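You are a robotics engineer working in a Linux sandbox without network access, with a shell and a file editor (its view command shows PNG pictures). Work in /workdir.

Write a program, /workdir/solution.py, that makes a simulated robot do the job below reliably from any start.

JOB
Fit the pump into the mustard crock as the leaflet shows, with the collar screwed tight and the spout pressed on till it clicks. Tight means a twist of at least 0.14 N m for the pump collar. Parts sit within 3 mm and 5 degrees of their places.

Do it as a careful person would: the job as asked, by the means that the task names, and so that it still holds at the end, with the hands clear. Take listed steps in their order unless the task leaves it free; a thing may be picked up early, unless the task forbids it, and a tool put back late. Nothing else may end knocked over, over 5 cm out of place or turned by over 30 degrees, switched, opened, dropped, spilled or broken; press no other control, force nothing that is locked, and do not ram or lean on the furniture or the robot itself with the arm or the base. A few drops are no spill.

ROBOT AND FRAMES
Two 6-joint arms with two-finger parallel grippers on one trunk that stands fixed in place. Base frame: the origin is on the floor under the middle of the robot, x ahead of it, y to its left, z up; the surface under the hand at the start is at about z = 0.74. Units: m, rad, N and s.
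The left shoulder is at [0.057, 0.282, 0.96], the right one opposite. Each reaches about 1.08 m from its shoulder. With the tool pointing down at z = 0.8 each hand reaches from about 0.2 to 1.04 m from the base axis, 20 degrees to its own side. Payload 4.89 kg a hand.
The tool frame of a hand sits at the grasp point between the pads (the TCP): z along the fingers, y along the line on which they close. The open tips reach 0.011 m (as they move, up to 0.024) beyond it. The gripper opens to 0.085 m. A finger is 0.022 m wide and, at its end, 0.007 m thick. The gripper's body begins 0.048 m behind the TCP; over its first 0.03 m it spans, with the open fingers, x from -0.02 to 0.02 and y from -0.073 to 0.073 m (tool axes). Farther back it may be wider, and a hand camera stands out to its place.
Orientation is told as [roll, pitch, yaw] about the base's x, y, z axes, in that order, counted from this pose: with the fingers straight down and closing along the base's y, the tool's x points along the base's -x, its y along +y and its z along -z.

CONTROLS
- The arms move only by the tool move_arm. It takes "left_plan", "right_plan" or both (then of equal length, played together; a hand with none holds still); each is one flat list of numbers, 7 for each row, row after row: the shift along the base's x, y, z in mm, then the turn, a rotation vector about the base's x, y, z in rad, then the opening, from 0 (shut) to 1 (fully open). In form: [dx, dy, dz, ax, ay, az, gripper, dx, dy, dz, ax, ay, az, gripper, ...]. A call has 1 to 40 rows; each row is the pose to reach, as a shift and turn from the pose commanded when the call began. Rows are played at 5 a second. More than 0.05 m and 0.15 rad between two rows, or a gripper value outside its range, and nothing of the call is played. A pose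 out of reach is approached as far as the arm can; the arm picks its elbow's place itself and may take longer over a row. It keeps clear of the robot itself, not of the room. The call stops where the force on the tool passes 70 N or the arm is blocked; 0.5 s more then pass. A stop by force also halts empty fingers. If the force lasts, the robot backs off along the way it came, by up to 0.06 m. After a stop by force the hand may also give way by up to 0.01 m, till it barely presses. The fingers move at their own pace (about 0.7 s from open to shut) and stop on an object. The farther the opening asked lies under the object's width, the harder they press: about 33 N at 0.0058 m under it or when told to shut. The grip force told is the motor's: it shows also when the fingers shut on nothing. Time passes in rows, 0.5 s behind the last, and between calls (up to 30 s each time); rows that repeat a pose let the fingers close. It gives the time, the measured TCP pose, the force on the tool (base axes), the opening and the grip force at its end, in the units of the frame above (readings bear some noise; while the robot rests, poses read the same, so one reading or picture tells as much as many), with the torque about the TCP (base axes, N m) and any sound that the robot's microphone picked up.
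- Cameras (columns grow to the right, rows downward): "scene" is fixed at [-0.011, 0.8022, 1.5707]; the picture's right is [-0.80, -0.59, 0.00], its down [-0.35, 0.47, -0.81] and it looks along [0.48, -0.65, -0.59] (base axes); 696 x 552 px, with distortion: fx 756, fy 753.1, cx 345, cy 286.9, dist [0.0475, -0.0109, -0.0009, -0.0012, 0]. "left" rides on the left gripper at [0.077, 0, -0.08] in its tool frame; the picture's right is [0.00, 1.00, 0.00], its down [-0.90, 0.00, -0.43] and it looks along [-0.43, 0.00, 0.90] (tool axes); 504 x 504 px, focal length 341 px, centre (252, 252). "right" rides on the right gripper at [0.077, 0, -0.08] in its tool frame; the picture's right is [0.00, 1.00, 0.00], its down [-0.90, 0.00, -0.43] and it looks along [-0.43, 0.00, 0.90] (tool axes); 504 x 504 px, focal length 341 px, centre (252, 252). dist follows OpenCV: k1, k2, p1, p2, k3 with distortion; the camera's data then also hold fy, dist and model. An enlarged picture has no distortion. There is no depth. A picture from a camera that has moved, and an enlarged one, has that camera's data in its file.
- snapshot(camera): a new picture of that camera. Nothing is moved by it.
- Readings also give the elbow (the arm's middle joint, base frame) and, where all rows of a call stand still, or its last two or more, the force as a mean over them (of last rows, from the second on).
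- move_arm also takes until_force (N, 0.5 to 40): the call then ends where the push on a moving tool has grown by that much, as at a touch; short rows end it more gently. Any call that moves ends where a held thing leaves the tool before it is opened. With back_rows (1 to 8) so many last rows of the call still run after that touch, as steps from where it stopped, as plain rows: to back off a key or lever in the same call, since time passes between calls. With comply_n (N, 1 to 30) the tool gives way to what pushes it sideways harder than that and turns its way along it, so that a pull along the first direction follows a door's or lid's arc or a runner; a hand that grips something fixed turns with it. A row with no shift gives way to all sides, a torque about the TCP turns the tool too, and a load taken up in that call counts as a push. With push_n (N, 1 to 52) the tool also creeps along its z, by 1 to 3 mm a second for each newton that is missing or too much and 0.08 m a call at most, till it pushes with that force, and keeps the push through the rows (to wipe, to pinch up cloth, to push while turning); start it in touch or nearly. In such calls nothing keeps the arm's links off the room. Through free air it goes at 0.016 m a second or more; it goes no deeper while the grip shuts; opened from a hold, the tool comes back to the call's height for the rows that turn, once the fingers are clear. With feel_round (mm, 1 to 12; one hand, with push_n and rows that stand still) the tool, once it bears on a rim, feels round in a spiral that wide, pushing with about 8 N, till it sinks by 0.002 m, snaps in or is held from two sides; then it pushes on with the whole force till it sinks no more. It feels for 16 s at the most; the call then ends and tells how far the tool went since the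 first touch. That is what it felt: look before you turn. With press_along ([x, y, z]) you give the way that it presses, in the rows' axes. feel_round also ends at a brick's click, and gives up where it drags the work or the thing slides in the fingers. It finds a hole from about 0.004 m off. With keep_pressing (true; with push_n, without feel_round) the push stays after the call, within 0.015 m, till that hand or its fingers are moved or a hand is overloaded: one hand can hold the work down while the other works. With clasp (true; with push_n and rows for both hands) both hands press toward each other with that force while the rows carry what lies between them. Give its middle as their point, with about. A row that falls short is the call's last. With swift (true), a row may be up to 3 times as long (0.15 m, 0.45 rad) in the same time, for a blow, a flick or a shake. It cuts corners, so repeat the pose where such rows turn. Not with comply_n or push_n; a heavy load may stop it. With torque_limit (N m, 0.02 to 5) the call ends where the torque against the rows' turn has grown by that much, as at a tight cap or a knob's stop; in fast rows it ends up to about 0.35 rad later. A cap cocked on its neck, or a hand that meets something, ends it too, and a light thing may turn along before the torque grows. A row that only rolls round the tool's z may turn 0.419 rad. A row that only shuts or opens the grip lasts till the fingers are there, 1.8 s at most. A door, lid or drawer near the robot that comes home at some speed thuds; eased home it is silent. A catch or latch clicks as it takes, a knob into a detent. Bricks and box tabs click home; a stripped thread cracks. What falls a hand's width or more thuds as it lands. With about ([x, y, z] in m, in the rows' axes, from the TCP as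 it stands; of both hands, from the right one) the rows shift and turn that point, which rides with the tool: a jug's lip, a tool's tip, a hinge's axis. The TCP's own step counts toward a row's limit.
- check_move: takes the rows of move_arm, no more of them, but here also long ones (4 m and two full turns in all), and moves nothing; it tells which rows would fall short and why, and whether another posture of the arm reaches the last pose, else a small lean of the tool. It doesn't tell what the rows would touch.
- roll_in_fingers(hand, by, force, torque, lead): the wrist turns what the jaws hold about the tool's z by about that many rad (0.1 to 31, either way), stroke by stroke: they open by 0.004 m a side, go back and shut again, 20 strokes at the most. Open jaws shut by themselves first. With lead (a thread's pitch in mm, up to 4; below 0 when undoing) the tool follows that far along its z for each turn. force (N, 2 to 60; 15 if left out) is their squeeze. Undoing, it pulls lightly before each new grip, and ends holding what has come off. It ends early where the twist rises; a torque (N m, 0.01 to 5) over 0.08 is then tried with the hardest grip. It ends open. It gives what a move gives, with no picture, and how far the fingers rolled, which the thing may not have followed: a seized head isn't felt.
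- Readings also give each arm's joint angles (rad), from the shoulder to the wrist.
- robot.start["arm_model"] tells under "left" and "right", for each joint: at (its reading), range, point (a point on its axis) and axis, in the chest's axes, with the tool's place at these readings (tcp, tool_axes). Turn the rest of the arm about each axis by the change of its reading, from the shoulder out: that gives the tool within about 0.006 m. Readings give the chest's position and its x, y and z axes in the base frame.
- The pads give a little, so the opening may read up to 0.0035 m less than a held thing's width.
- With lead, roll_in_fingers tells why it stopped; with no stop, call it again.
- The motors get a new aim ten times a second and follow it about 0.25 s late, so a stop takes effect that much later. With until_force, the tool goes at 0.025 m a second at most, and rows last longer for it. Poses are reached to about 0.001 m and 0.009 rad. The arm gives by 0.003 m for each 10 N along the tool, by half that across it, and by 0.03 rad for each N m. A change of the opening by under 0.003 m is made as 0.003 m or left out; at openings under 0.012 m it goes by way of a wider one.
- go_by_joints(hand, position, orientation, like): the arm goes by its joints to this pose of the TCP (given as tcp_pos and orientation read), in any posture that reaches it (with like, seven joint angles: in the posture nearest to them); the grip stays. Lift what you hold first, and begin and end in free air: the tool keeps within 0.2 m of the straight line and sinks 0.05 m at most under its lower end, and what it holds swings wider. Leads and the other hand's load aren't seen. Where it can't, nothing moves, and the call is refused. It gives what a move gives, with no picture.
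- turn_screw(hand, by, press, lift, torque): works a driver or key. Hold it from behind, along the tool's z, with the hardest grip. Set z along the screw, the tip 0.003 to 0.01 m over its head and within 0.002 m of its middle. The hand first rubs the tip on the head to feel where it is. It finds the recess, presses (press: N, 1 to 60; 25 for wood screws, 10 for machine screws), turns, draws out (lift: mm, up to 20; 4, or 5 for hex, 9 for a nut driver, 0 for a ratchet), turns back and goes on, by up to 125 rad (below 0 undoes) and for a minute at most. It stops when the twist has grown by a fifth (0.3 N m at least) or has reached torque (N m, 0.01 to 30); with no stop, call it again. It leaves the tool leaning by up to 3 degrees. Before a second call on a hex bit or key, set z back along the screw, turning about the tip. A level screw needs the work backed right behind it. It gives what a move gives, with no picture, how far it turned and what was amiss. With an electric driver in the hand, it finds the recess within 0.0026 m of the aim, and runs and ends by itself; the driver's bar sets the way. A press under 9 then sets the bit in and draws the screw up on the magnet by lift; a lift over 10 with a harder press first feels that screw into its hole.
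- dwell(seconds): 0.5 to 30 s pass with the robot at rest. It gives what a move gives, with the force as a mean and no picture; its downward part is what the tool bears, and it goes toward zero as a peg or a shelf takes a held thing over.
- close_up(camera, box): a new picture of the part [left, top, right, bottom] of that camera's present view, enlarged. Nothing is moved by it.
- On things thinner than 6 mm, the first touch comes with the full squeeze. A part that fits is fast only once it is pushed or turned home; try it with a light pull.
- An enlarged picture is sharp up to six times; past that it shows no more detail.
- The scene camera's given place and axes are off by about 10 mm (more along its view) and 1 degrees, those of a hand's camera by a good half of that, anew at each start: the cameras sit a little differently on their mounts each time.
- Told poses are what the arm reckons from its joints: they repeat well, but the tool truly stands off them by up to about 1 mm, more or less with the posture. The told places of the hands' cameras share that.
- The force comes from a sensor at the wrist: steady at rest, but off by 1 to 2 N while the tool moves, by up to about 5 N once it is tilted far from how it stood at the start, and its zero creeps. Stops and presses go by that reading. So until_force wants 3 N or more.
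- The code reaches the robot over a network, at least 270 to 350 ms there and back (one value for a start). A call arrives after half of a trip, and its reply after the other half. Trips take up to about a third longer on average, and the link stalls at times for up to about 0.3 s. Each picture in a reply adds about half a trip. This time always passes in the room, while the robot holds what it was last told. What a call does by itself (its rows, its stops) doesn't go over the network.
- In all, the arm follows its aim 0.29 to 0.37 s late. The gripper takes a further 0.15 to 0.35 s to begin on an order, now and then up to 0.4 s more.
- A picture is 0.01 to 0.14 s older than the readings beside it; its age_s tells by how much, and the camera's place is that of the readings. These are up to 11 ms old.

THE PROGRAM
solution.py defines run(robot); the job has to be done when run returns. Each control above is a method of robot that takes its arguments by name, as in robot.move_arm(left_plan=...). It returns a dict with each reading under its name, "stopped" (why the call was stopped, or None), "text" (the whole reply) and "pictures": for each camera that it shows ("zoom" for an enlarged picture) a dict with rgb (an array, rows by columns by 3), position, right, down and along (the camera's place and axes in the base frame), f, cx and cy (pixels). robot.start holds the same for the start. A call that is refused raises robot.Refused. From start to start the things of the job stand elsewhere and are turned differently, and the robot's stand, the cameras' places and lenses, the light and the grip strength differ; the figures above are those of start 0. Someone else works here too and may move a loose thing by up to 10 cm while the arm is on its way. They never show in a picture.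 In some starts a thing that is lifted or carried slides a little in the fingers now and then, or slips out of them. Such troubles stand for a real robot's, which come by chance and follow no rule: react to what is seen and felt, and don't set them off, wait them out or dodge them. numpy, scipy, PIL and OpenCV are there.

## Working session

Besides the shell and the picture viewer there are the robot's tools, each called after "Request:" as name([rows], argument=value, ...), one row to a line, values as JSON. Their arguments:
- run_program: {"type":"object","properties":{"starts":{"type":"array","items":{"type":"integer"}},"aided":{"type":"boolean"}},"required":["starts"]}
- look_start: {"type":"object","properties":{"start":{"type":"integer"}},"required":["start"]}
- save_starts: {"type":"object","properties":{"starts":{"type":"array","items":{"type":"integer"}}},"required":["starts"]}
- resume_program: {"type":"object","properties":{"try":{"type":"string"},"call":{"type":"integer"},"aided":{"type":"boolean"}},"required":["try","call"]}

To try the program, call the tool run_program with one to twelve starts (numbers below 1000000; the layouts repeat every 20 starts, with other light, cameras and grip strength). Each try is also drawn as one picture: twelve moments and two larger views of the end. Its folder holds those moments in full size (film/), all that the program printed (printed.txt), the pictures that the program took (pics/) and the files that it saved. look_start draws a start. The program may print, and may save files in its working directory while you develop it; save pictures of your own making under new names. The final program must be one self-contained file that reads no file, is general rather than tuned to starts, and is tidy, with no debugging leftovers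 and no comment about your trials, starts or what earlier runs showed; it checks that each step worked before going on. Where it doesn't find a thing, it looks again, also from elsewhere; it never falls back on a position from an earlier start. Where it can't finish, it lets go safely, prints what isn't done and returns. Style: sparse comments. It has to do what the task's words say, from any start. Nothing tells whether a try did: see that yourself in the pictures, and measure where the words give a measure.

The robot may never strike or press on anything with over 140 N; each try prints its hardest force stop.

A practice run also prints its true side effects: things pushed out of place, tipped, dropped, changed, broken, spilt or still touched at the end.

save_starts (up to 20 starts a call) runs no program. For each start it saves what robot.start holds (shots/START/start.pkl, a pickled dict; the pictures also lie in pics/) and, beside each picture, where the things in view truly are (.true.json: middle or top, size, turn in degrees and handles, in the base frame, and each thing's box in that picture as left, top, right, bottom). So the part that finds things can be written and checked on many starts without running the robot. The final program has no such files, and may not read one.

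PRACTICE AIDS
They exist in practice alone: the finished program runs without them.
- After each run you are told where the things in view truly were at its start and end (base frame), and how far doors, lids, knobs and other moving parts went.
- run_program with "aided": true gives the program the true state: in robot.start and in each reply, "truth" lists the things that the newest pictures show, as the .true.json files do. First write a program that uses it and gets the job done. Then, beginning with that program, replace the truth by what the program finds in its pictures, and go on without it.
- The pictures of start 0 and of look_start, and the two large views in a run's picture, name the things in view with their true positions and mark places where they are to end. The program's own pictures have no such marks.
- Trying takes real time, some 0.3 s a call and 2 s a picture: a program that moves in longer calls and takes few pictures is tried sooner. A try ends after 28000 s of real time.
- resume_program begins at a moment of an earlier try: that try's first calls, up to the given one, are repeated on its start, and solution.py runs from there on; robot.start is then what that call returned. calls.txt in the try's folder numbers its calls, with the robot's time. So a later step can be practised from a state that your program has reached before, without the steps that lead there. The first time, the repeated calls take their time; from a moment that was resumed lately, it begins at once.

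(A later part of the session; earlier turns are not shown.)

View /tmp/a.png

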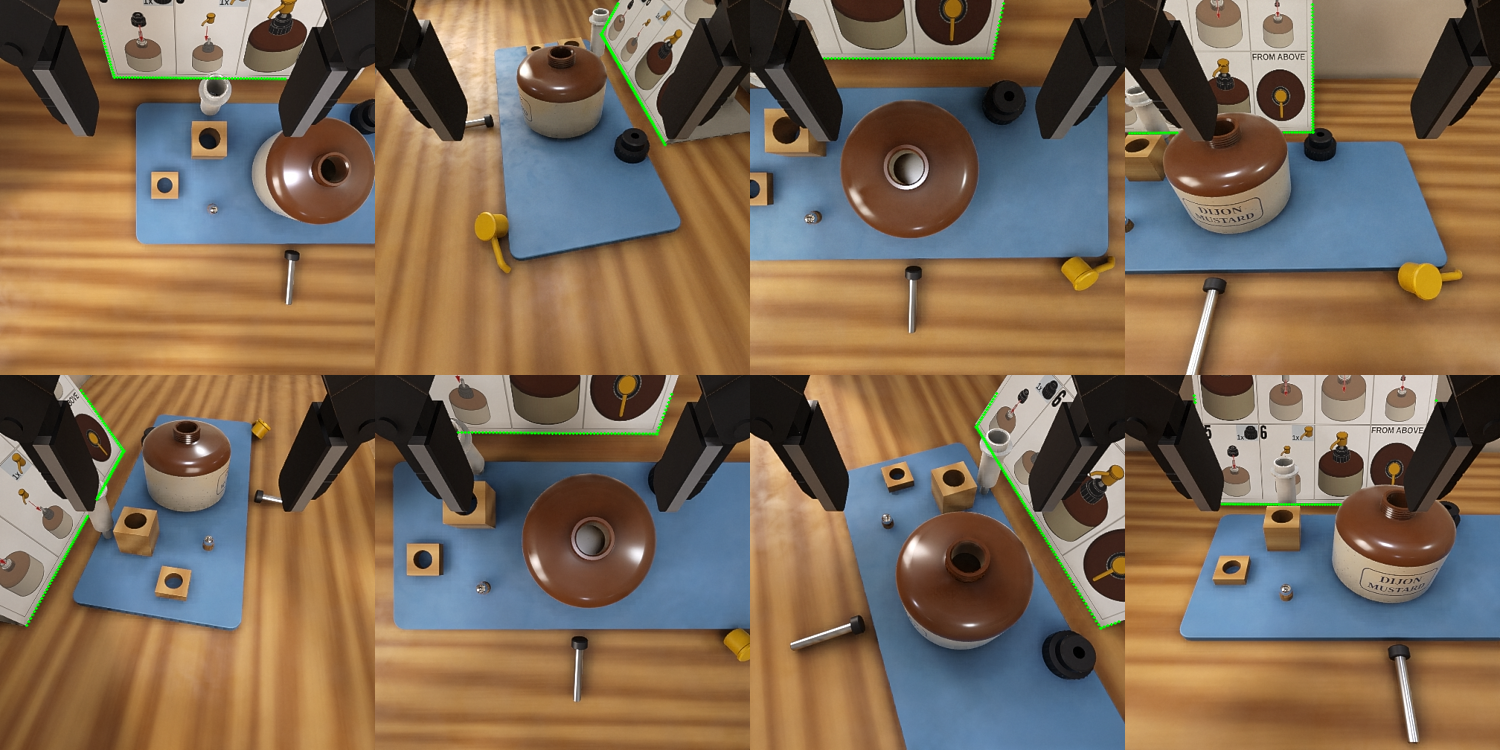

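```bash
cd /workdir; ls; wc -l src/*.py; cat dev/mk.sh; cat src/c_models.py src/o_survey.py
```

```text
__pycache__
dev
pics
runs
shots
solution.py
src
start0
  108 src/a_geom.py
  175 src/b_solids.py
   58 src/c_models.py
  153 src/d_view.py
   97 src/e_fit.py
  211 src/f_find.py
   69 src/k_chain.py
   81 src/m_arms.py
   95 src/n_room.py
   85 src/o_survey.py
  162 src/p_plan.py
  439 src/q_job.py
 1733 total
#!/bin/sh
cd /workdir && cat src/*.py "$@" > solution.py && python3 -m py_compile solution.py && wc -l solution.py


def tip_reach(gap):
    """How far the finger tips reach beyond the TCP at this opening."""
    return np.sqrt(0.05715 ** 2 - (gap / 2 - 0.0049) ** 2) - 0.033


@functools.lru_cache(None)
def hand_shape(gap):
    half, tip = gap / 2 / MM, tip_reach(gap) / MM
    boxes = [Box((-20, 20), (-42, 42), (-100, -49)), Box((-57, -31), (-15, 15), (-123, -83)),
             Box((62, 98), (-14, 14), (-118, -83)), Lathe([(0, -210), (39, -210), (39, -100), (0, -100)])]
    for side in (1, -1):
        boxes += [Box((-11, 11), (side * half, side * (half + 7)), (tip - 38, tip)),
                  Box((-9, 9), (side * (half + 7), side * (half + 14)), (tip - 40, tip - 6)),
                  Box((-19, 19), (side * half, side * (half + 33)), (tip - 62, tip - 38)),
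                  Box((-19, 19), (side * half / 2, side * (63 + half * 0.3)), (-96, tip - 62))]
    return Shape(*boxes)


def board_shape():
    corners = np.array([(120, -270), (120, 270), (-120, 270), (-120, -270)], float)
    lines = []
    for start, end in zip(corners, np.roll(corners, -1, 0)):
        inset = 25 * unit(end - start)
        lines.append(([*(start + inset), -1], [*(end - inset), -1]))
    return Shape(Box((-120, 120), (-270, 270), (-12, -1), lines))


# The board's origin is the middle of its top, with x toward the leaflet behind it.
BOARD_THICKNESS = 12 * MM
BOARD_COLOUR = np.array([0.61, 0.825, 1.0])
CUP_SEAT = np.array([-60, 140, 7]) * MM
BOARD = board_shape()
STANDS = Shape(Box((24, 76), (124, 176), (0, 50)), Box((-43, 3), (197, 243), (0, 14)))
CUP = Shape(Lathe([(0, 0), (9.5, 0), (9.5, 9), (0, 9)], place=frame(CUP_SEAT * (1, 1, 0))))

# The leaflet's origin is the middle of its foot. Till it is measured, all the room behind the board is kept for it.
LEAFLET_FACE = frame(axes=turn([0, -63 * DEG, 0]))
LEAFLET_RIM = [(297, 210, 0), (0, 210, 0), (0, -210, 0), (297, -210, 0)]
LEAFLET = Shape(Box((0, 297), (-210, 210), (-175, 0), zip(LEAFLET_RIM, LEAFLET_RIM[1:]), LEAFLET_FACE))
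LEAFLET_ROOM = Shape(Box((0, 305), (-340, 340), (-200, 0), place=shifted(LEAFLET_FACE, (0.127, 0, -BOARD_THICKNESS))))

# Each part's origin is the middle of its foot; the spout's nozzle points along its x.
LINE = True
CROCK = Shape(Lathe([(0, 0), (70, 0), (75.1, 5.2), (75, 78, LINE), (74.6, 80.6), (73.8, 83.4), (72.4, 86.5),
                     (70.5, 89), (66, 91.8), (60, 93.8), (45, 97), (20.5, 100), (20.5, 101.5), (21.7, 103),
                     (21.6, 113.4), (21, 115, LINE), (17.7, 115, LINE), (16.1, 113, LINE), (16.1, 95), (0, 95)]))
BARREL = Shape(Lathe([(0, 0), (5.5, 0), (7, 1.4), (7, 20), (15.55, 28), (15.55, 91.7), (21.4, 91.7), (21.4, 95.3),
                      (15.3, 95.3), (15.3, 106.6), (14.7, 107.2), (13.1, 107.1, LINE), (13.1, 52), (0, 52)], 'white'))
BALL = Shape(Lathe([(8 * np.sin(a), 8 - 8 * np.cos(a)) for a in np.linspace(0, np.pi, 13)], 'steel'))
PLUNGER = Shape(Lathe([(0, 0), (11, 0), (12, 1), (12, 10.6), (11, 12), (0, 12)], 'black'),
                Lathe([(0, 11), (6, 11), (6, 90.4), (4.6, 92, LINE), (0, 92)]))
COLLAR = Shape(Lathe([(0, 16), (22.5, 16), (22.5, 0, LINE), (27.8, 0), (27.8, 17.5), (26, 20), (20.1, 20),
                      (20.1, 33), (18, 35, LINE), (6.75, 35, LINE), (6.75, 20), (0, 20)], 'black'))
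SPOUT = Shape(Lathe([(0, 14), (6.2, 14), (6.2, 2), (8, 0, LINE), (16.1, 0), (16.1, 25), (18.5, 25), (18.5, 28.2),
                     (17.1, 30, LINE), (0, 30)], 'yellow'),
              tube((14, 0, 19), (52, 0, 19), 4.1, 'yellow'), tube((51, 0, 19.5), (62.2, 0, 9.8), 4.1, 'yellow'))


# ---------------------------------------------------------------- the first look round

def board_in(views):
    """The board's pose from the blue in the pictures; None unless all of it shows."""
    points = []
    for view in views:
        count, labels, stats, _ = cv2.connectedComponentsWithStats(
            cv2.erode((view.blue() > 0.65).astype(np.uint8), np.ones((5, 5), np.uint8)))
        for label in range(1, count):
            if stats[label, cv2.CC_STAT_AREA] > 1500:
                pixels = np.argwhere(labels == label)[::5, ::-1]
                points.append(view.on_plane(pixels, TABLE_Z + BOARD_THICKNESS)[:, :2])
    if not points:
        return None
    middle, size, angle = cv2.minAreaRect(np.concatenate(points).astype(np.float32))
    if np.abs(np.sort(size) - (0.24, 0.54)).max() > 0.06:
        return None
    yaw = wrapped(2 * (angle + 90 * (size[0] > size[1])) * DEG) / 2
    return frame((*middle, TABLE_Z + BOARD_THICKNESS), yawed(yaw))


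def colour_gains(views):
    """The gains that even out a camera's colour cast, told by the board's blue. They are applied to the views."""
    blue = np.concatenate([[BOARD_COLOUR], *(view.rgb[view.blue() > 0.65][::9] for view in views)])
    gains = BOARD_COLOUR / np.median(blue, 0)
    gains /= gains.mean()
    for view in views:
        view.rgb *= gains
        view.layers.clear()
    return gains


def leaflet_in(views, room):
    """The leaflet, where the pictures are white just inside its rim and not just outside; or None."""
    rim = np.array([(0, y, 0) for y in range(-200, 201, 20)]
                   + [(x, y, 0) for x in range(20, 101, 20) for y in (-210, 210)])
    inward = np.c_[rim[:, 0] == 0, -np.sign(rim[:, 1]) * (rim[:, 0] > 0), rim[:, 2]]
    inside, outside = (placed(LEAFLET_FACE, (rim + step * inward) * MM).clip((-1, -1, 0)) for step in (5, -7))
    grid = [(x, y, -BOARD_THICKNESS) for x in np.arange(0.13, 0.21, 0.003) for y in np.arange(-0.18, 0.18, 0.006)]
    board, found = room.things['board'].pose, []
    feet = placed(board, grid)
    for yaw in np.arange(-12, 13) * DEG:
        axes = board[:3, :3] @ yawed(yaw)
        white = [colour_share(views, 'white', feet[:, None] + points @ axes.T, room.blockers()).mean(1)
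                 for points in (inside, outside)]
        found.append(max(zip(white[0] - white[1], (frame(foot, axes) for foot in feet)), key=first))
    contrast, pose = max(found, key=first)
    if contrast < 0.4:
        return None
    slack = np.array([0.004, 0.004, 1e-5, 1e-5, 1e-5, DEG])
    return fitted(views, Body(LEAFLET, pose), slack, (5, 4, 3, 2), room.bodies('leaflet'))


def survey(room):
    """Finds the board, the crock and the leaflet, and how each camera sits on its hand. Returns the pictures."""
    arms, views = room.arms, []
    for ahead, aside in ((0.57, 0.17), (0.57, 0.36), (0.7, 0.05), (0.45, 0.2)):
        for side, sign in SIDES.items():
            views += room.views(side, [((ahead, aside * sign, TABLE_Z), 0.44, 0, 90)])
        board = board_in(views)
        if board is not None:
            break
    else:
        raise GiveUp('the board was not found')
    room.set_board(board)
    room.things['crock'] = Body(CROCK, board)
    for side in reversed(SIDES):
        sign = SIDES[side]
        flank, middle = placed(board, [(-0.03, 0.18 * sign, 0.01), (-0.02, 0.03 * sign, 0.06)])
        views += room.views(side, [(flank, 0.38, -80 * sign, 55), (middle, 0.32, -80 * sign, 40),
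                                   (middle, 0.3, -150 * sign, 65), (middle, 0.3, 0, 90),
                                   (middle, 0.3, 70 * sign, 65), ((flank + middle) / 2, 0.34, 0, 48)])
        arms.gains[side] = colour_gains([view for view in views if view.side == side])
    slack = np.array([0.02, 0.02, 0.005, 1e-5, 1e-5, 0.05])
    bodies, stands = [room.things['crock'], room.things['board']], [room.things['stands']]
    bodies = adjust(views, bodies, [slack] * 2, (30, 25, 20, 12, 8, 5, 4), stands, arms.mounts, by_blue=True)
    stands = [Body(STANDS, bodies[1].pose)]
    crock, board = adjust(views, bodies, [slack] * 2, (3, 2.5, 2, 2, 1.5, 1.5), stands, arms.mounts)
    room.set_board(frame((*board.pose[:2, 3], crock.pose[2, 3]), board.pose[:3, :3]))
    room.things['crock'] = crock
    room.table_z = crock.pose[2, 3] - BOARD_THICKNESS
    room.things['leaflet'] = leaflet_in(views, room) or room.things['leaflet']
    return views
```

```bash
cd /workdir; cat src/a_geom.py src/b_solids.py src/n_room.py
```

```text
"""Fits the pump into the mustard crock: barrel, ball, plunger, collar, spout."""
import collections
import contextlib
import copy
import functools
import itertools

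import cv2
import numpy as np
from scipy import ndimage
from scipy.spatial.transform import Rotation

MM = 0.001
DEG = np.pi / 180
UP = np.array([0.0, 0.0, 1.0])
FINGERS_DOWN = np.diag([-1.0, 1.0, -1.0])
FULL_GAP = 0.085
TABLE_Z = 0.74
MOST_ROWS = 40
PICTURE, FOCAL = 504, 341
WRIST_RADIUS = 0.075
SIDES = {'left': 1, 'right': -1}
CAMERA_AT = np.array([0.077, 0.0, -0.08])
CAMERA_TILT = 25.47 * DEG


class Mishap(Exception):
    """A step went wrong in a way that another go may mend."""


class GiveUp(Exception):
    """A step cannot be finished."""


# ---------------------------------------------------------------- poses

def turn(vector):
    return Rotation.from_rotvec(vector).as_matrix()


def turn_of(matrix):
    return Rotation.from_matrix(matrix).as_rotvec()


def yawed(angle):
    return turn(UP * angle)


def unit(vector):
    return vector / (np.linalg.norm(vector, axis=-1, keepdims=True) + 1e-12)


def wrapped(angle):
    return (angle + np.pi) % (2 * np.pi) - np.pi


def heading(vector):
    return np.arctan2(vector[1], vector[0])


def swing(start, end):
    """Rotation vector of the shortest turn from one direction to another."""
    axis = np.cross(start, end)
    angle = np.arctan2(np.linalg.norm(axis), start @ end)
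    if np.linalg.norm(axis) < 1e-9:
        axis = np.cross(start, [0.6, 0.8, 0.01])
    return unit(axis) * angle


def frame(position=(0, 0, 0), axes=np.eye(3)):
    pose = np.eye(4)
    pose[:3, :3], pose[:3, 3] = axes, position
    return pose


def inverse(pose):
    return frame(-pose[:3, :3].T @ pose[:3, 3], pose[:3, :3].T)


def placed(pose, points):
    return np.asarray(points) @ pose[:3, :3].T + pose[:3, 3]


def shifted(pose, shift):
    return frame(pose[:3, 3] + shift, pose[:3, :3])


def twisted(pose, twist, pivot):
    """The pose shifted by twist[:3] and turned by twist[3:] about the pivot."""
    spin = turn(twist[3:])
    return frame(pivot + spin @ (pose[:3, 3] - pivot) + twist[:3], spin @ pose[:3, :3])


def tilt_of(pose):
    return np.arccos(np.clip(pose[2, 2], -1, 1))


def tool_axes(yaw, pitch=0.0):
    return yawed(yaw) @ turn([0, pitch, 0]) @ FINGERS_DOWN


MOUNT = frame(CAMERA_AT, turn([0, -CAMERA_TILT, 0]) @ yawed(np.pi / 2))


def viewpoint(target, distance, azimuth, elevation):
    """The tool pose from which the hand's camera looks straight at the target (angles in degrees)."""
    axes = tool_axes(azimuth * DEG, (elevation - 90) * DEG + CAMERA_TILT)
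    return frame(target - axes @ (distance * MOUNT[:3, 2] + CAMERA_AT), axes)


# ---------------------------------------------------------------- solids

class Lathe:
    """A turned solid. The profile runs from bottom to top in mm: (r, z), with a third
    entry where the corner shows as a line."""

    def __init__(self, profile, colour=None, place=np.eye(4)):
        self.colour, self.place = colour, place
        self.r, self.z = np.array([corner[:2] for corner in profile], float).T * MM
        self.dr, self.dz = np.diff(self.r), np.diff(self.z)
        self.length = np.hypot(self.dr, self.dz)
        self.normal = np.c_[self.dz, -self.dr] / self.length[:, None]
        steps = np.clip(self.r / 9, 1.5 * MM, 4 * MM)
        counts = np.ceil(2 * np.pi * self.r / steps).astype(int)[1:-1]
        self.ring = np.repeat(np.arange(1, len(profile) - 1), counts)
        self.ring_angle = np.concatenate([(np.arange(n) + 0.5) * 2 * np.pi / n for n in counts])
        self.marked = np.array([len(corner) > 2 for corner in profile])[self.ring]
        counts = np.where(self.dz > 0, self.length // steps[1:], 0).astype(int)
        self.flank = np.repeat(np.arange(len(counts)), counts)
        self.flank_at = np.concatenate([(np.arange(n) + 0.5) / max(n, 1) for n in counts])
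        area = np.cumsum((self.r[1:] + self.r[:-1]) * self.length)
        count = int(np.pi * area[-1] / (2.5 * steps.max()) ** 2) + 8
        spot = np.interp((np.arange(count) + 0.5) / count * area[-1], np.r_[0, area], np.arange(len(profile)))
        face, angle = spot.astype(int), np.arange(count) * 2.39996
        self.skin = placed(place, self.on_face(face, spot - face, angle))

    @staticmethod
    def spun(r, z, angle):
        return np.stack([r * np.cos(angle), r * np.sin(angle), z], -1)

    def on_face(self, face, part, angle):
        return self.spun(self.r[face] + part * self.dr[face], self.z[face] + part * self.dz[face], angle)

    def edges(self, eye):
        """Points, tangents and outward normals of the lines seen from eye, and which are outline."""
        eye = placed(inverse(self.place), eye)
        points = self.spun(self.r[self.ring], self.z[self.ring], self.ring_angle)
        normals = [self.spun(*self.normal[self.ring - k].T, self.ring_angle) for k in (0, 1)]
        facing = [np.sum(normal * (eye - points), 1) > 0 for normal in normals]
        outline = facing[0] != facing[1]
        keep = outline | (self.marked & facing[0])
        tangents = self.spun(1.0, 0 * self.ring_angle, self.ring_angle + np.pi / 2)
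        found = [(points[keep], tangents[keep], unit(sum(normals))[keep], outline[keep])]
        face = self.flank
        cosine = (self.r[face] + (eye[2] - self.z[face]) * self.dr[face] / self.dz[face]) / (np.hypot(*eye[:2]) + 1e-9)
        keep = np.abs(cosine) < 0.98
        face = face[keep]
        for side in (1, -1):
            angle = heading(eye) + side * np.arccos(cosine[keep])
            found.append((self.on_face(face, self.flank_at[keep], angle),
                          unit(self.spun(self.dr[face], self.dz[face], angle)),
                          self.spun(*self.normal[face].T, angle), np.ones(len(face), bool)))
        points, tangents, normals, outline = (np.concatenate(column) for column in zip(*found))
        axes = self.place[:3, :3].T
        return placed(self.place, points), tangents @ axes, normals @ axes, outline

    def hides(self, points, eye):
        back = inverse(self.place)
        start = placed(back, points)
        ray = placed(back, eye) - start
        rise = np.where(np.abs(ray[:, 2:]) < 1e-4, 1e-4, ray[:, 2:])
        t0, t1 = (self.z[:-1] - start[:, 2:]) / rise, self.dz / rise
        x0, y0 = start[:, :1] + t0 * ray[:, :1], start[:, 1:2] + t0 * ray[:, 1:2]
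        x1, y1 = t1 * ray[:, :1], t1 * ray[:, 1:2]
        a = x1 * x1 + y1 * y1 - self.dr ** 2 + 1e-18
        b = x0 * x1 + y0 * y1 - self.r[:-1] * self.dr
        square = b * b - a * (x0 * x0 + y0 * y0 - self.r[:-1] ** 2)
        hit = np.zeros(len(start), bool)
        for side in (1, -1):
            s = (side * np.sqrt(np.abs(square)) - b) / a
            t = t0 + s * t1
            hit |= ((square > 0) & (s >= 0) & (s <= 1) & (t > 0) & (t < 1)).any(1)
        return hit

    def distance(self, points):
        """Distance to the solid, taken as a stack of filled cylinders."""
        local = placed(inverse(self.place), points)
        wall = self.dz > 0
        out = np.hypot(local[:, :1], local[:, 1:2]) - np.maximum(self.r[:-1], self.r[1:])[wall]
        over = np.abs(local[:, 2:] - (self.z[:-1] + self.dz / 2)[wall]) - self.dz[wall] / 2
        return (np.hypot(out.clip(0), over.clip(0)) + np.maximum(out, over).clip(None, 0)).min(1)


class Box:
    """A block given by its spans in mm; lines are the (start, end) pairs that are fitted to pictures."""

    colour = None

    def __init__(self, x, y, z, lines=(), place=np.eye(4)):
        spans = np.sort(np.array([x, y, z], float), 1) * MM
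        self.place = place @ frame(spans.mean(1))
        self.half = np.ptp(spans, axis=1) / 2
        ticks = [np.linspace(-half, half, min(int(half / (4 * MM)) + 2, 12)) for half in self.half]
        grid = np.stack(np.meshgrid(*ticks), -1).reshape(-1, 3)
        self.skin = placed(self.place, grid[(np.abs(grid) > self.half - 1e-6).any(1)])
        self.lines = [placed(place, np.array(line) * MM) for line in lines]

    def edges(self, eye):
        found = [(np.zeros((0, 3)), np.zeros((0, 3)))]
        for start, end in self.lines:
            count = int(np.linalg.norm(end - start) / (5 * MM))
            found.append((np.linspace(start, end, count), np.tile(unit(end - start), (count, 1))))
        points, tangents = (np.concatenate(column) for column in zip(*found))
        normals = np.cross(tangents, self.place[:3, 2])
        far = np.sum(normals * (eye - points), 1) < 0
        return points[far], tangents[far], normals[far], far[far]

    def hides(self, points, eye):
        back = inverse(self.place)
        start = placed(back, points)
        ray = placed(back, eye) - start + 1e-12
        low, high = (-self.half - start) / ray, (self.half - start) / ray
        before_lens = 1 - 0.025 / np.linalg.norm(ray, axis=1)
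        return np.minimum(low, high).max(1).clip(0) < np.minimum(np.maximum(low, high).min(1), before_lens)

    def distance(self, points):
        out = np.abs(placed(inverse(self.place), points)) - self.half
        return np.linalg.norm(out.clip(0), axis=1) + out.max(1).clip(None, 0)


class Shape:
    def __init__(self, *solids):
        self.solids = solids
        self.skin = np.concatenate([solid.skin for solid in solids])
        self.middle = (self.skin.min(0) + self.skin.max(0)) / 2
        self.radius = np.linalg.norm(self.skin - self.middle, axis=1).max() + 3 * MM


class Body:
    """A shape at a pose in the base frame."""

    def __init__(self, shape, pose):
        self.shape, self.pose = shape, pose
        self.middle = placed(pose, shape.middle)

    def skin(self):
        return placed(self.pose, self.shape.skin)

    def hides(self, points, eye):
        hidden = np.zeros(len(points), bool)
        near = np.linalg.norm(np.cross(unit(points - eye), self.middle - eye), axis=1) < self.shape.radius
        if near.any():
            back = inverse(self.pose)
            points, eye = placed(back, points[near]), placed(back, eye)
            hidden[near] = np.any([solid.hides(points, eye) for solid in self.shape.solids], 0)
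        return hidden

    def distance(self, points, cap=0.05):
        points = points[np.linalg.norm(points - self.middle, axis=1) < self.shape.radius + cap]
        if not len(points):
            return cap
        points = placed(inverse(self.pose), points)
        return min(cap, *(solid.distance(points).min() for solid in self.shape.solids))

    def edges(self, eye, others=()):
        """Points, tangents, normals and outline flags of the lines that nothing hides from eye."""
        local = placed(inverse(self.pose), eye)
        points, tangents, normals, outline = (
            np.concatenate(column) for column in zip(*(solid.edges(local) for solid in self.shape.solids)))
        axes = self.pose[:3, :3].T
        points, tangents, normals = placed(self.pose, points), tangents @ axes, normals @ axes
        keep = self.shows(points + 0.15 * MM * normals, eye, others)
        return points[keep], tangents[keep], normals[keep], outline[keep]

    def shows(self, points, eye, others):
        return ~np.any([body.hides(points, eye) for body in (self, *others)], 0)


def tube(start, end, radius, colour):
    start, end = np.array(start, float), np.array(end, float)
    length = np.linalg.norm(end - start)
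    place = frame(start * MM, turn(swing(UP, unit(end - start))))
    return Lathe([(0, 0), (radius, 0), (radius, length), (0, length)], colour, place)


# ---------------------------------------------------------------- getting about

class Room:
    """What is known to stand on the table, and ways round it."""

    def __init__(self, arms):
        self.arms = arms
        self.things = {}
        self.false_sightings = []
        self.table_z = TABLE_Z

    def set_board(self, pose):
        for name, shape in (('board', BOARD), ('stands', STANDS), ('cup', CUP), ('leaflet', LEAFLET_ROOM)):
            self.things[name] = Body(shape, pose)

    def level_at(self, point, part):
        """The height of what the part would stand on there."""
        x, y, _ = placed(inverse(self.things['board'].pose), point)
        if part.shape is BALL and np.hypot(x - CUP_SEAT[0], y - CUP_SEAT[1]) < 8 * MM:
            return self.table_z + BOARD_THICKNESS + CUP_SEAT[2]
        return self.table_z + BOARD_THICKNESS * (abs(x) < 0.12 and abs(y) < 0.27)

    def bodies(self, *without):
        return [body for name, body in self.things.items() if name not in without]

    def blockers(self, *without):
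        return self.bodies('leaflet', 'board', 'cup', *without)

    def clearance(self, points, poses, *without):
        """The least distance to the room of tool-frame points carried through the poses."""
        points = np.concatenate([placed(pose, points) for pose in poses])
        return min(points[:, 2].min() - self.table_z, *(body.distance(points) for body in self.bodies(*without)), 1)

    def follows(self, side, poses, joints):
        """The joints at the end of the poses, if the arm gets there with its wrist clear."""
        result = self.arms.chains[side].follow(poses, joints)
        if result is None:
            return None
        wrists = result[1].reshape(-1, 3)
        gaps = [wrists[:, 2].min() - self.table_z, *(body.distance(wrists, 0.1) for body in self.bodies())]
        return result[0] if min(gaps) > WRIST_RADIUS else None

    def routes(self, side, start, goal, joints, points, *without):
        """Ways from start to goal that keep the points clear, each with the joints at its end."""
        margin = min(0.02, self.clearance(points, [start, goal], *without) - 2 * MM)
        lowest = max(start[2, 3], goal[2, 3])
        for height in (None, *(max(lowest, self.table_z + rise) for rise in (0.2, 0.28, 0.36))):
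            stops = [start, goal]
            if height:
                stops[1:1] = [shifted(pose, UP * (height - pose[2, 3])) for pose in stops]
            for extra_turns in (0, 1, -1):
                poses = [pose for k, pair in enumerate(zip(stops, stops[1:]))
                         for pose in between(*pair, extra_turns=extra_turns * (2 * k + 2 == len(stops)))]
                if margin > 0 and self.clearance(points, poses, *without) >= margin:
                    end = self.follows(side, poses, joints)
                    if end is not None:
                        yield poses, end
                elif not extra_turns:
                    break

    def go(self, side, goal, opening=FULL_GAP):
        """Takes the empty hand to the goal; False if there is no way."""
        points = hand_shape(round(opening, 3)).skin
        if self.clearance(points, [self.arms.tool(side)]) < 3 * MM:
            self.arms.line(side, backed(self.arms.tool(side)), 0.005, until_force=8)
        for poses, _ in self.routes(side, self.arms.tool(side), goal, self.arms.joints(side), points):
            if self.arms.in_reach(side, poses):
                return self.arms.travel(side, poses, opening)
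        return False

    def park(self, side):
        spot = np.array([0.45, 0.42 * SIDES[side], self.table_z + 0.36])
        if np.linalg.norm(self.arms.tool(side)[:3, 3] - spot) > 0.01:
            any(self.go(side, frame(spot, tool_axes(yaw))) for yaw in (0, -SIDES[side], SIDES[side]))

    def visit(self, side, goal, opening=FULL_GAP):
        self.park(other(side))
        return self.go(side, goal, opening)

    def views(self, side, aims, points=None):
        """Pictures from those of the (target, distance, azimuth, elevation) that the hand gets to."""
        self.park(other(side))
        return [self.arms.look(side, points) for aim in aims if self.go(side, viewpoint(*aim))]

    def views_round(self, spot, distance=0.33, points=None):
        """Pictures of a spot from all round, taken by the hand on its side of the board."""
        side = 'left' if spot[1] > self.things['board'].pose[1, 3] else 'right'
        ways = ((0, 85), (-80, 50), (-150, 65), (50, 60))
        return self.views(side, [(spot, distance, azimuth * SIDES[side], up) for azimuth, up in ways], points)


def other(side):
    return 'right' if side == 'left' else 'left'
```

```bash
cd /workdir; cat src/p_plan.py src/f_find.py
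```

```text
# ---------------------------------------------------------------- choosing a grip

APPROACH = 0.06
HOVER = 0.045
MOST_LEAN = 58 * DEG
TOPS = {'crock': 0.115, 'barrel': 0.1071, 'plunger': 0.092}


def backed(tool, distance=APPROACH):
    return shifted(tool, -distance * tool[:3, 2])


def lean_of(tool):
    return np.pi - tilt_of(tool)


def angle_between(pose, goal):
    return np.linalg.norm(turn_of(goal[:3, :3] @ pose[:3, :3].T))


def mouth_of(part, room):
    return placed(room.things[part.guide].pose, UP * TOPS[part.guide])


def seat_of(part, room):
    seat = mouth_of(part, room) - UP * part.depth
    if part.shape is COLLAR:
        seat[:2] = room.things['crock'].pose[:2, 3]
    return seat


def shortfall(part, grip, seated_tool, room):
    """How far above its seat the part is when the hand can go no deeper."""
    points = hand_shape(round(grip.width, 3)).skin
    for rise in np.arange(0, 0.06, 0.002):
        if room.clearance(points, [shifted(seated_tool, UP * rise)], part.name) > 1.5 * MM:
            return rise
    return np.inf


def loaded(part, grip):
    """The points of the hand and of what it holds, in the tool's frame."""
    return np.concatenate([hand_shape(round(grip.width, 3)).skin, placed(grip.pose, part.shape.skin)])


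def lifted(part, grip, grasp, room):
    """The tool's pose once the part is drawn straight up out of its surroundings."""
    for rise in (0.05, 0.08, 0.11, 0.14):
        tool = shifted(grasp, UP * rise)
        if room.clearance(loaded(part, grip), [tool], part.name) > 4 * MM:
            break
    return tool


def ranked_grips(part, grips, room):
    """(side, grip, opening) for the grips that have room, the best first."""
    body, ranked = room.things[part.name], []
    aside = placed(inverse(room.things['board'].pose), body.middle)[1]
    for grip in grips:
        grasp = body.pose @ inverse(grip.pose)
        if lean_of(grasp) > MOST_LEAN:
            continue
        shut = room.clearance(hand_shape(round(grip.width, 3)).skin, [grasp], part.name)
        options = []
        for play in (0.02, 0.012, 0.007) if shut > 0.8 * MM else ():
            way = [backed(grasp, distance) for distance in (0, 0.015, 0.035, APPROACH)]
            gap = min(shut, room.clearance(hand_shape(round(grip.width + play, 3)).skin, way, part.name))
            if gap > 0.8 * MM:
                options.append((3 * MM / gap + 4 * MM / play, grip.width + play))
        for side, sign in SIDES.items() if options else ():
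            cost = (min(options)[0] + lean_of(grasp) + 0.7 * lean_of(inverse(grip.pose)) + 40 * grip.contact[0]
                    - 10 * grip.contact[2]
                    + 0.2 * angle_between(grasp, frame(axes=FINGERS_DOWN)) - 4 * sign * np.clip(aside, -0.15, 0.15))
            ranked.append((cost, side, grip, min(options)[1]))
    return [entry[1:] for entry in sorted(ranked, key=first)]


def seated_tools(part, grip, grasp, front, room):
    """The tool's poses with the part in its seat, the best first."""
    tools = []
    for yaw in np.arange(-180, 180, 15) * DEG:
        tool = frame(seat_of(part, room), yawed(front + yaw)) @ inverse(grip.pose)
        cost = 0.3 * angle_between(tool, grasp) + angle_between(tool, frame(axes=FINGERS_DOWN))
        tools.append((cost + tool[0, 2] * 0.6 + 1.5 * abs(yaw) * (part.shape is SPOUT), tool))
    return [tool for _, tool in sorted(tools, key=first)]


def plan_placing(part, side, grip, start, joints, front, room, before=()):
    """A way on which the arm brings the held part over its seat and can then lower it; or None."""
    for seated in seated_tools(part, grip, start, front, room)[:14]:
        short = shortfall(part, grip, seated, room)
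        if short > part.leeway:
            continue
        hover, release = shifted(seated, UP * (part.depth + HOVER)), shifted(seated, UP * short)
        placing = between(hover, release) + between(release, backed(release))
        for way, end in itertools.islice(room.routes(side, start, hover, joints, loaded(part, grip), part.name), 1):
            if room.follows(side, placing, end) is not None and room.arms.in_reach(side, [*before, *way, *placing]):
                return way
    return None


Pick = collections.namedtuple('Pick', 'side grip opening way path joints')


def picks(part, grips, room):
    """Ways to take the part: the way ends at the backed pose, the path and joints with the part lifted."""
    arms = room.arms
    for side, grip, opening in ranked_grips(part, grips, room)[:40]:
        grasp = room.things[part.name].pose @ inverse(grip.pose)
        picking = between(backed(grasp), grasp) + between(grasp, lifted(part, grip, grasp, room))
        points = hand_shape(round(opening, 3)).skin
        for way, joints in room.routes(side, arms.tool(side), backed(grasp), arms.joints(side), points):
            joints = room.follows(side, picking, joints)
            if joints is not None and arms.in_reach(side, way + picking):
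                yield Pick(side, grip, opening, way, way + picking, joints)
                break


def plan_picking(part, front, room):
    """A pick after which the arm can also put the part in; or None."""
    for pick in picks(part, part.grips, room):
        if plan_placing(part, pick.side, pick.grip, pick.path[-1], pick.joints, front, room, pick.path):
            return pick
    return None


def laying_tools(part, pick, room):
    """The tool's poses with the part standing, or else lying, on the free table before the board."""
    start, held = pick.path[-1], placed(pick.grip.pose, part.shape.skin)
    pitched = [frame(axes=turn(start[:3, 1] * pitch * DEG) @ start[:3, :3]) for pitch in range(-120, 121)]
    pitched = [tool for tool in pitched if lean_of(tool) < MOST_LEAN]
    for tilt in (0, np.pi / 2):
        tool = min(pitched, key=lambda tool: abs(tilt_of(tool @ pick.grip.pose) - tilt))
        if abs(tilt_of(tool @ pick.grip.pose) - tilt) > 3 * DEG:
            continue
        turned = [frame(axes=yawed(yaw * DEG)) @ tool for yaw in range(0, 360, 30)]
        turned.sort(key=lambda tool: angle_between(tool, frame(axes=FINGERS_DOWN)))
        for tool, aside in itertools.product(turned[:8], (0.15, 0.28, 0)):
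            spot = placed(room.things['board'].pose, (-0.21, aside * SIDES[pick.side], -BOARD_THICKNESS))
            points = placed(tool, held)
            tool = shifted(tool, spot - np.r_[points[:, :2].mean(0), points[:, 2].min()])
            if min(body.distance(placed(tool, held)) for body in room.bodies(part.name)) > 0.03:
                yield tool


def plan_laying(part, room):
    """A pick, and a pose to lay the part in from which it is easier to take; or (None, None)."""
    for pick in picks(part, part.grips + part.spare_grips, room):
        points = hand_shape(round(pick.grip.width + 0.012, 3)).skin
        for tool in laying_tools(part, pick, room):
            if room.clearance(points, [tool, backed(tool)], part.name) < 0.8 * MM:
                continue
            above = lifted(part, pick.grip, tool, room)
            ways = room.routes(pick.side, pick.path[-1], above, pick.joints, loaded(part, pick.grip), part.name)
            for way, joints in itertools.islice(ways, 1):
                down = between(above, tool) + between(tool, backed(tool))
                if room.follows(pick.side, down, joints) is not None:
                    if room.arms.in_reach(pick.side, pick.path + way + down):
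                        return pick, tool @ pick.grip.pose
    return None, None


# ---------------------------------------------------------------- the parts

class Grip:
    """A part's pose in the tool's frame, and the width that the jaws close on."""

    def __init__(self, pose, width, contact):
        self.pose, self.width, self.contact = pose, width, contact


def grips(height, width, lean, depth, forward=0, turns=range(0, 360, 15), out=0):
    """Grips across a part at that height, or across a branch that far out along its x (mm, degrees). The tool
    leans away from the axis there; the point lies that deep behind the tips, and that far forward on the pads."""
    point, width, axis = np.array([out, 0, height]) * MM, width * MM, np.eye(3)[0 if out else 2]
    found = []
    for angle, sign in itertools.product(turns, (1, -1) if lean % 180 else (1,)):
        closing = turn(axis * angle * DEG) @ (0, 1, 0)
        along = turn(closing * sign * lean * DEG) @ -axis
        contact = point - forward * MM * unit(along * (along @ axis) - axis)
        tool = frame(contact - (tip_reach(width) - depth * MM) * along,
                     np.column_stack([np.cross(closing, along), closing, along]))
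        found.append(Grip(inverse(tool), width, point))
    return found


class Part:
    """A loose part. It goes in at the top of its guide and that deep below it, and may be let go up to
    leeway short of that (mm). Rests are the (roll, pitch) in degrees in which it may lie about.
    It can be put in from its grips; the spare grips serve only to move it."""

    def __init__(self, name, shape, guide, depth, leeway, rests, grips, spare_grips):
        self.name, self.shape, self.guide = name, shape, guide
        self.depth, self.leeway = depth * MM, leeway * MM
        self.rests, self.grips, self.spare_grips = rests, grips, spare_grips
        coloured = [solid for solid in shape.solids if solid.colour]
        self.colour = coloured[0].colour
        self.coat = np.concatenate([solid.skin for solid in coloured])
        if shape is BALL:
            # Only its top looks like steel; the rest mirrors what it lies on.
            self.coat = self.coat[self.coat[:, 2] > 11.5 * MM]
        self.spots = self.coat[::len(self.coat) // 40 + 1]

    def resting_axes(self):
        for roll, pitch in self.rests:
            yaws = [0] if self.shape is not SPOUT and pitch % 180 == 0 else np.arange(0, 360, 7.5)
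            yield Rotation.from_euler('xyz', [(roll, pitch, yaw) for yaw in yaws], True).as_matrix()

    def slack(self, shift, height, tilt, yaw=0):
        spin = [1e-3] * 3 if self.shape is BALL else [tilt, tilt, max(tilt, yaw)]
        return np.r_[np.array([shift, shift, height]) * MM, np.array(spin) * DEG]


LEANING = [(0, pitch) for pitch in (10, 22, 34, 46, 58, 72, 108)]
BESIDE_NOZZLE = (0, 15, -15, 30, -30, 180, 165, 195, 150, 210)
UNDER_NOZZLE = (90, 75, 105, 60, 120, 270, 255, 285, 240, 300)
PARTS = {part.name: part for part in (
    Part('barrel', BARREL, 'crock', 91.7, 36, [(0, 0), (0, 85), (0, 180), *LEANING],
         grips(102.5, 30.6, 0, 5) + grips(103, 30.6, 20, 4.5, 4) + grips(76, 31, 90, 11) + grips(72, 31, 70, 9, 2),
         grips(40, 31, 90, 4) + grips(57, 31, 90, 4) + grips(12, 14, 90, 3) + grips(12, 14, 130, 3)
         + grips(102, 30.6, 50, 4) + grips(36, 31, 135, 5)),
    Part('ball', BALL, 'barrel', 0, 3, [(0, 0)],
         grips(8, 16, 0, 4.7) + grips(8, 16, 25, 3.5, 7) + grips(8, 16, 45, 3, 7) + grips(8, 16, 11, 3, -7), []),
    Part('plunger', PLUNGER, 'barrel', 55, 25, [(0, 0), (0, 94.3), (0, 180), *LEANING],
         grips(82, 12, 0, 14) + grips(80, 12, 25, 10) + grips(82, 12, 55, 3.6, -7) + grips(79, 12, 72, 3.6, -6)
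         + grips(73, 12, 90, 4.6) + grips(60, 12, 90, 5.5) + grips(47, 12, 90, 6.5),
         grips(6, 24, 90, 4) + grips(6, 24, 135, 4) + grips(30, 12, 90, 4) + grips(88, 12, 90, 4)),
    Part('collar', COLLAR, 'plunger', 56.3, 7, [(0, 0), (0, 90), (0, 180), (0, 20), (0, 117)],
         grips(11, 55, 0, 7) + grips(13, 55, 22, 6, 2) + grips(14, 55, 45, 8) + grips(12, 55, 70, 10),
         grips(29, 40, 0, 4) + grips(29, 40, 25, 4) + grips(9, 55, 90, 8) + grips(9, 55, 135, 8)),
    Part('spout', SPOUT, 'plunger', 13, 5,
         [(0, 0), (180, 0), (86, 10), (-86, 10), (40, 5), (-40, 5), (0, 30), (0, -30),
          (86, -45), (-86, -45), (0, -86)],
         grips(26.6, 36.5, 0, 15, 0, BESIDE_NOZZLE) + grips(26.6, 36.5, 25, 10, 0, BESIDE_NOZZLE)
         + grips(26.6, 36.5, 50, 10, 0, (0, 180)) + grips(8, 32.2, 90, 9, -6, UNDER_NOZZLE)
         + grips(19, 8.2, 90, 4, turns=range(0, 180, 10), out=35),
         grips(12, 32.2, 90, 6, 0, BESIDE_NOZZLE) + grips(10, 32.2, 135, 5, 0, BESIDE_NOZZLE)))}


# ---------------------------------------------------------------- finding a part

def square_grid(reach, step):
    ticks = np.arange(-reach, reach + step / 2, step)
    return np.array([(x, y, 0) for x in ticks for y in ticks])


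def likely_places(part, views, room):
    """The places where pictures agree on the part's colour, the best first, each with its nearest pictures."""
    board = room.things['board'].pose
    grid = np.stack(np.meshgrid(np.arange(-0.36, 0.32, 0.004), np.arange(-0.56, 0.56, 0.004), [0]), -1)[:, :, 0]
    by_leaflet = (grid[..., 0] > 0.14) & (np.abs(grid[..., 1]) < 0.32)
    grid = placed(board, grid) * (1, 1, 0)
    size = np.ptp(part.spots, axis=0)
    heights = room.table_z + np.arange(0.006, size.max() + 0.022, 0.008 + size.max() / 20)
    score = sum(colour_share(views, part.colour, grid + UP * z, room.blockers(part.name)) ** 3 for z in heights)
    score = cv2.GaussianBlur(score, (0, 0), np.median(size) / 0.018) * (1 - 0.8 * by_leaflet)
    peaks = (score == ndimage.maximum_filter(score, 9)) & (score > 0.05)
    for place in grid[peaks][np.argsort(-score[peaks])]:
        spot = place + UP * (room.table_z + 0.02)
        near = [view for view in views if view.inside(view.project(spot), 10)
                and room.things['crock'].shows(spot[None], view.eye, (room.things['leaflet'], *view.hands))[0]]
        if len(near) > 1:
            yield place, sorted(near, key=lambda view: view.pixel_size(spot))[:6]


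def poses_at(part, place, views, room):
    """The resting poses near the place that suit the pictures best."""
    others = room.bodies(part.name)
    shifts, nudges, ranked = square_grid(0.012, 0.004), square_grid(0.004, 0.002), []
    levels = {room.level_at(place + shift, part) for shift in square_grid(0.02, 0.02)}
    for rest, level in itertools.product(part.resting_axes(), levels):
        poses = [frame(place - (axes @ part.spots.mean(0)) * (1, 1, 0)
                       + UP * (level - (part.shape.skin @ axes[2]).min()), axes) for axes in rest]
        points = np.array([placed(pose, part.spots) for pose in poses])[:, None] + shifts[:, None]
        shares = colour_share(views, part.colour, points.reshape(len(poses), -1, 3), room.blockers(part.name))
        shares = shares.reshape(points.shape[:3]).mean(2)
        scored = []
        for k in np.argsort(-shares.max(1))[:None if part.shape is PLUNGER else 4]:
            body = Body(part.shape, shifted(poses[k], shifts[shares[k].argmax()]))
            score, body = best_shift(views, body, nudges, others)
            scored.append((score + 0.3 * shares[k].max(), body))
        ranked.append(max(scored, key=first))
    return [body for _, body in sorted(ranked, key=first, reverse=True)[:6]]


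def first(pair):
    return pair[0]


def match(part, body, views, room):
    """How surely the pictures show the part there, from 0 to 1."""
    others, points = room.bodies(part.name), placed(body.pose, part.coat)
    found, total = 4, 6
    for view in views:
        seen = body.shows(points + MM * unit(view.eye - points), view.eye, (*view.hands, *others))
        pixels = view.project(points)
        pixels = pixels[seen & view.inside(pixels)]
        if len(pixels):
            found += sampled(view.colour(part.colour), 0.75 * pixels[None] + 0.25 * pixels.mean(0)).sum()
            total += len(pixels)
    by_colour = 1 / 2 if part.shape is BALL else 1 / 3
    return (found / total) ** by_colour * edge_share(views, body, others) ** (1 - by_colour)


def tried(part, guess, slack, reaches, views, room):
    """The guess as it is fitted to the pictures, after its score."""
    views = [copy.copy(view) for view in views]
    body = adjust(views, [guess], [slack], reaches, room.bodies(part.name))[0]
    return match(part, body, views, room), body


def settled(part, body, room):
    """Lays the body exactly in a resting pose that it is near to, and on what is under it."""
    axes, tilt = body.pose[:3, :3], tilt_of(body.pose)
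    if part.shape is not SPOUT:
        tilt = next((pitch * DEG for _, pitch in part.rests if abs(pitch * DEG - tilt) < 2.5 * DEG), tilt)
        axes = yawed(heading(axes[:, 2]) * (tilt > 0)) @ turn([0, tilt, 0])
    elif tilt < 2.5 * DEG:
        axes = yawed(heading(axes[:, 0]))
    pose = frame(body.middle - axes @ part.shape.middle, axes)
    lowest = min(placed(pose, part.shape.skin), key=lambda point: point[2])
    over = lowest[2] - room.level_at(lowest, part)
    return Body(part.shape, shifted(pose, -UP * over * (abs(over) < (9 if part.shape is BALL else 3.5) * MM)))


def alike(body, known):
    return (body.shape is known.shape and np.linalg.norm(body.middle - known.middle) < 0.01
            and body.pose[:3, 2] @ known.pose[:3, 2] > 0.95)


def best_fit(part, guesses, views, room):
    """The guess that shows best once it is fitted, after its score."""
    slack = part.slack(5, 0.1 if part.shape is BALL else 3, 6)
    bodies = [settled(part, fitted(views, body, slack, (5, 4, 3, 2.5, 2, 1.5), room.bodies(part.name)), room)
              for body in guesses]
    return max(((match(part, body, views, room), body) for body in bodies), key=first)


def rocked(body):
    """The body, and the same tipped a little either way and set a little higher or lower."""
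    axis = unit(np.cross(UP, body.pose[:3, 2]))
    twists = [np.r_[0, 0, rise * MM, axis * angle * DEG] for rise, angle in ((0, 0), (0, 6), (0, -6), (7, 0), (-7, 0))]
    return [Body(body.shape, twisted(body.pose, twist, body.middle)) for twist in twists]


def find(part, views, room, least=SURE):
    """The part as the pictures show it, or None."""
    found = [(least, None)]
    for place, near in itertools.islice(likely_places(part, views, room), 4 if views else 0):
        score, body = best_fit(part, poses_at(part, place, near, room), near, room)
        # Few pictures agree on a likeness more easily than many.
        score *= min(0.75 + 0.05 * len(near), 1)
        if not any(alike(body, known) for known in room.false_sightings):
            found.append((score, body))
            if score > 0.75:
                break
    return max(found, key=first)[1]


def best_of(part, options, shifts, views, room):
    """The option that shows best once it is shifted and fitted; in doubt the first, unshifted."""
    others = room.bodies(part.name)
    scored = sorted((best_shift(views, option, shifts, others) for option in options), key=first, reverse=True)
    slack = part.slack(1 if part.shape is BALL else 4, 4, 4, 8)
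    scores, bodies = zip(*(tried(part, guess, slack, (4, 3, 2, 1.5, 1.5), views, room)
                           for guess in (options[0], *(body for _, body in scored[:3]))))
    shown = np.array([sum(len(view.lines(body, others)[0]) for view in views) for body in bodies])
    swung = np.array([np.linalg.norm(swing(body.pose[:3, 2], options[0].pose[:3, 2])) for body in bodies])
    scores = scores * np.sqrt(shown / (shown.max() + 1)) - 0.1 * swung
    scores[0] += 0.03
    return bodies[scores.argmax()]
```

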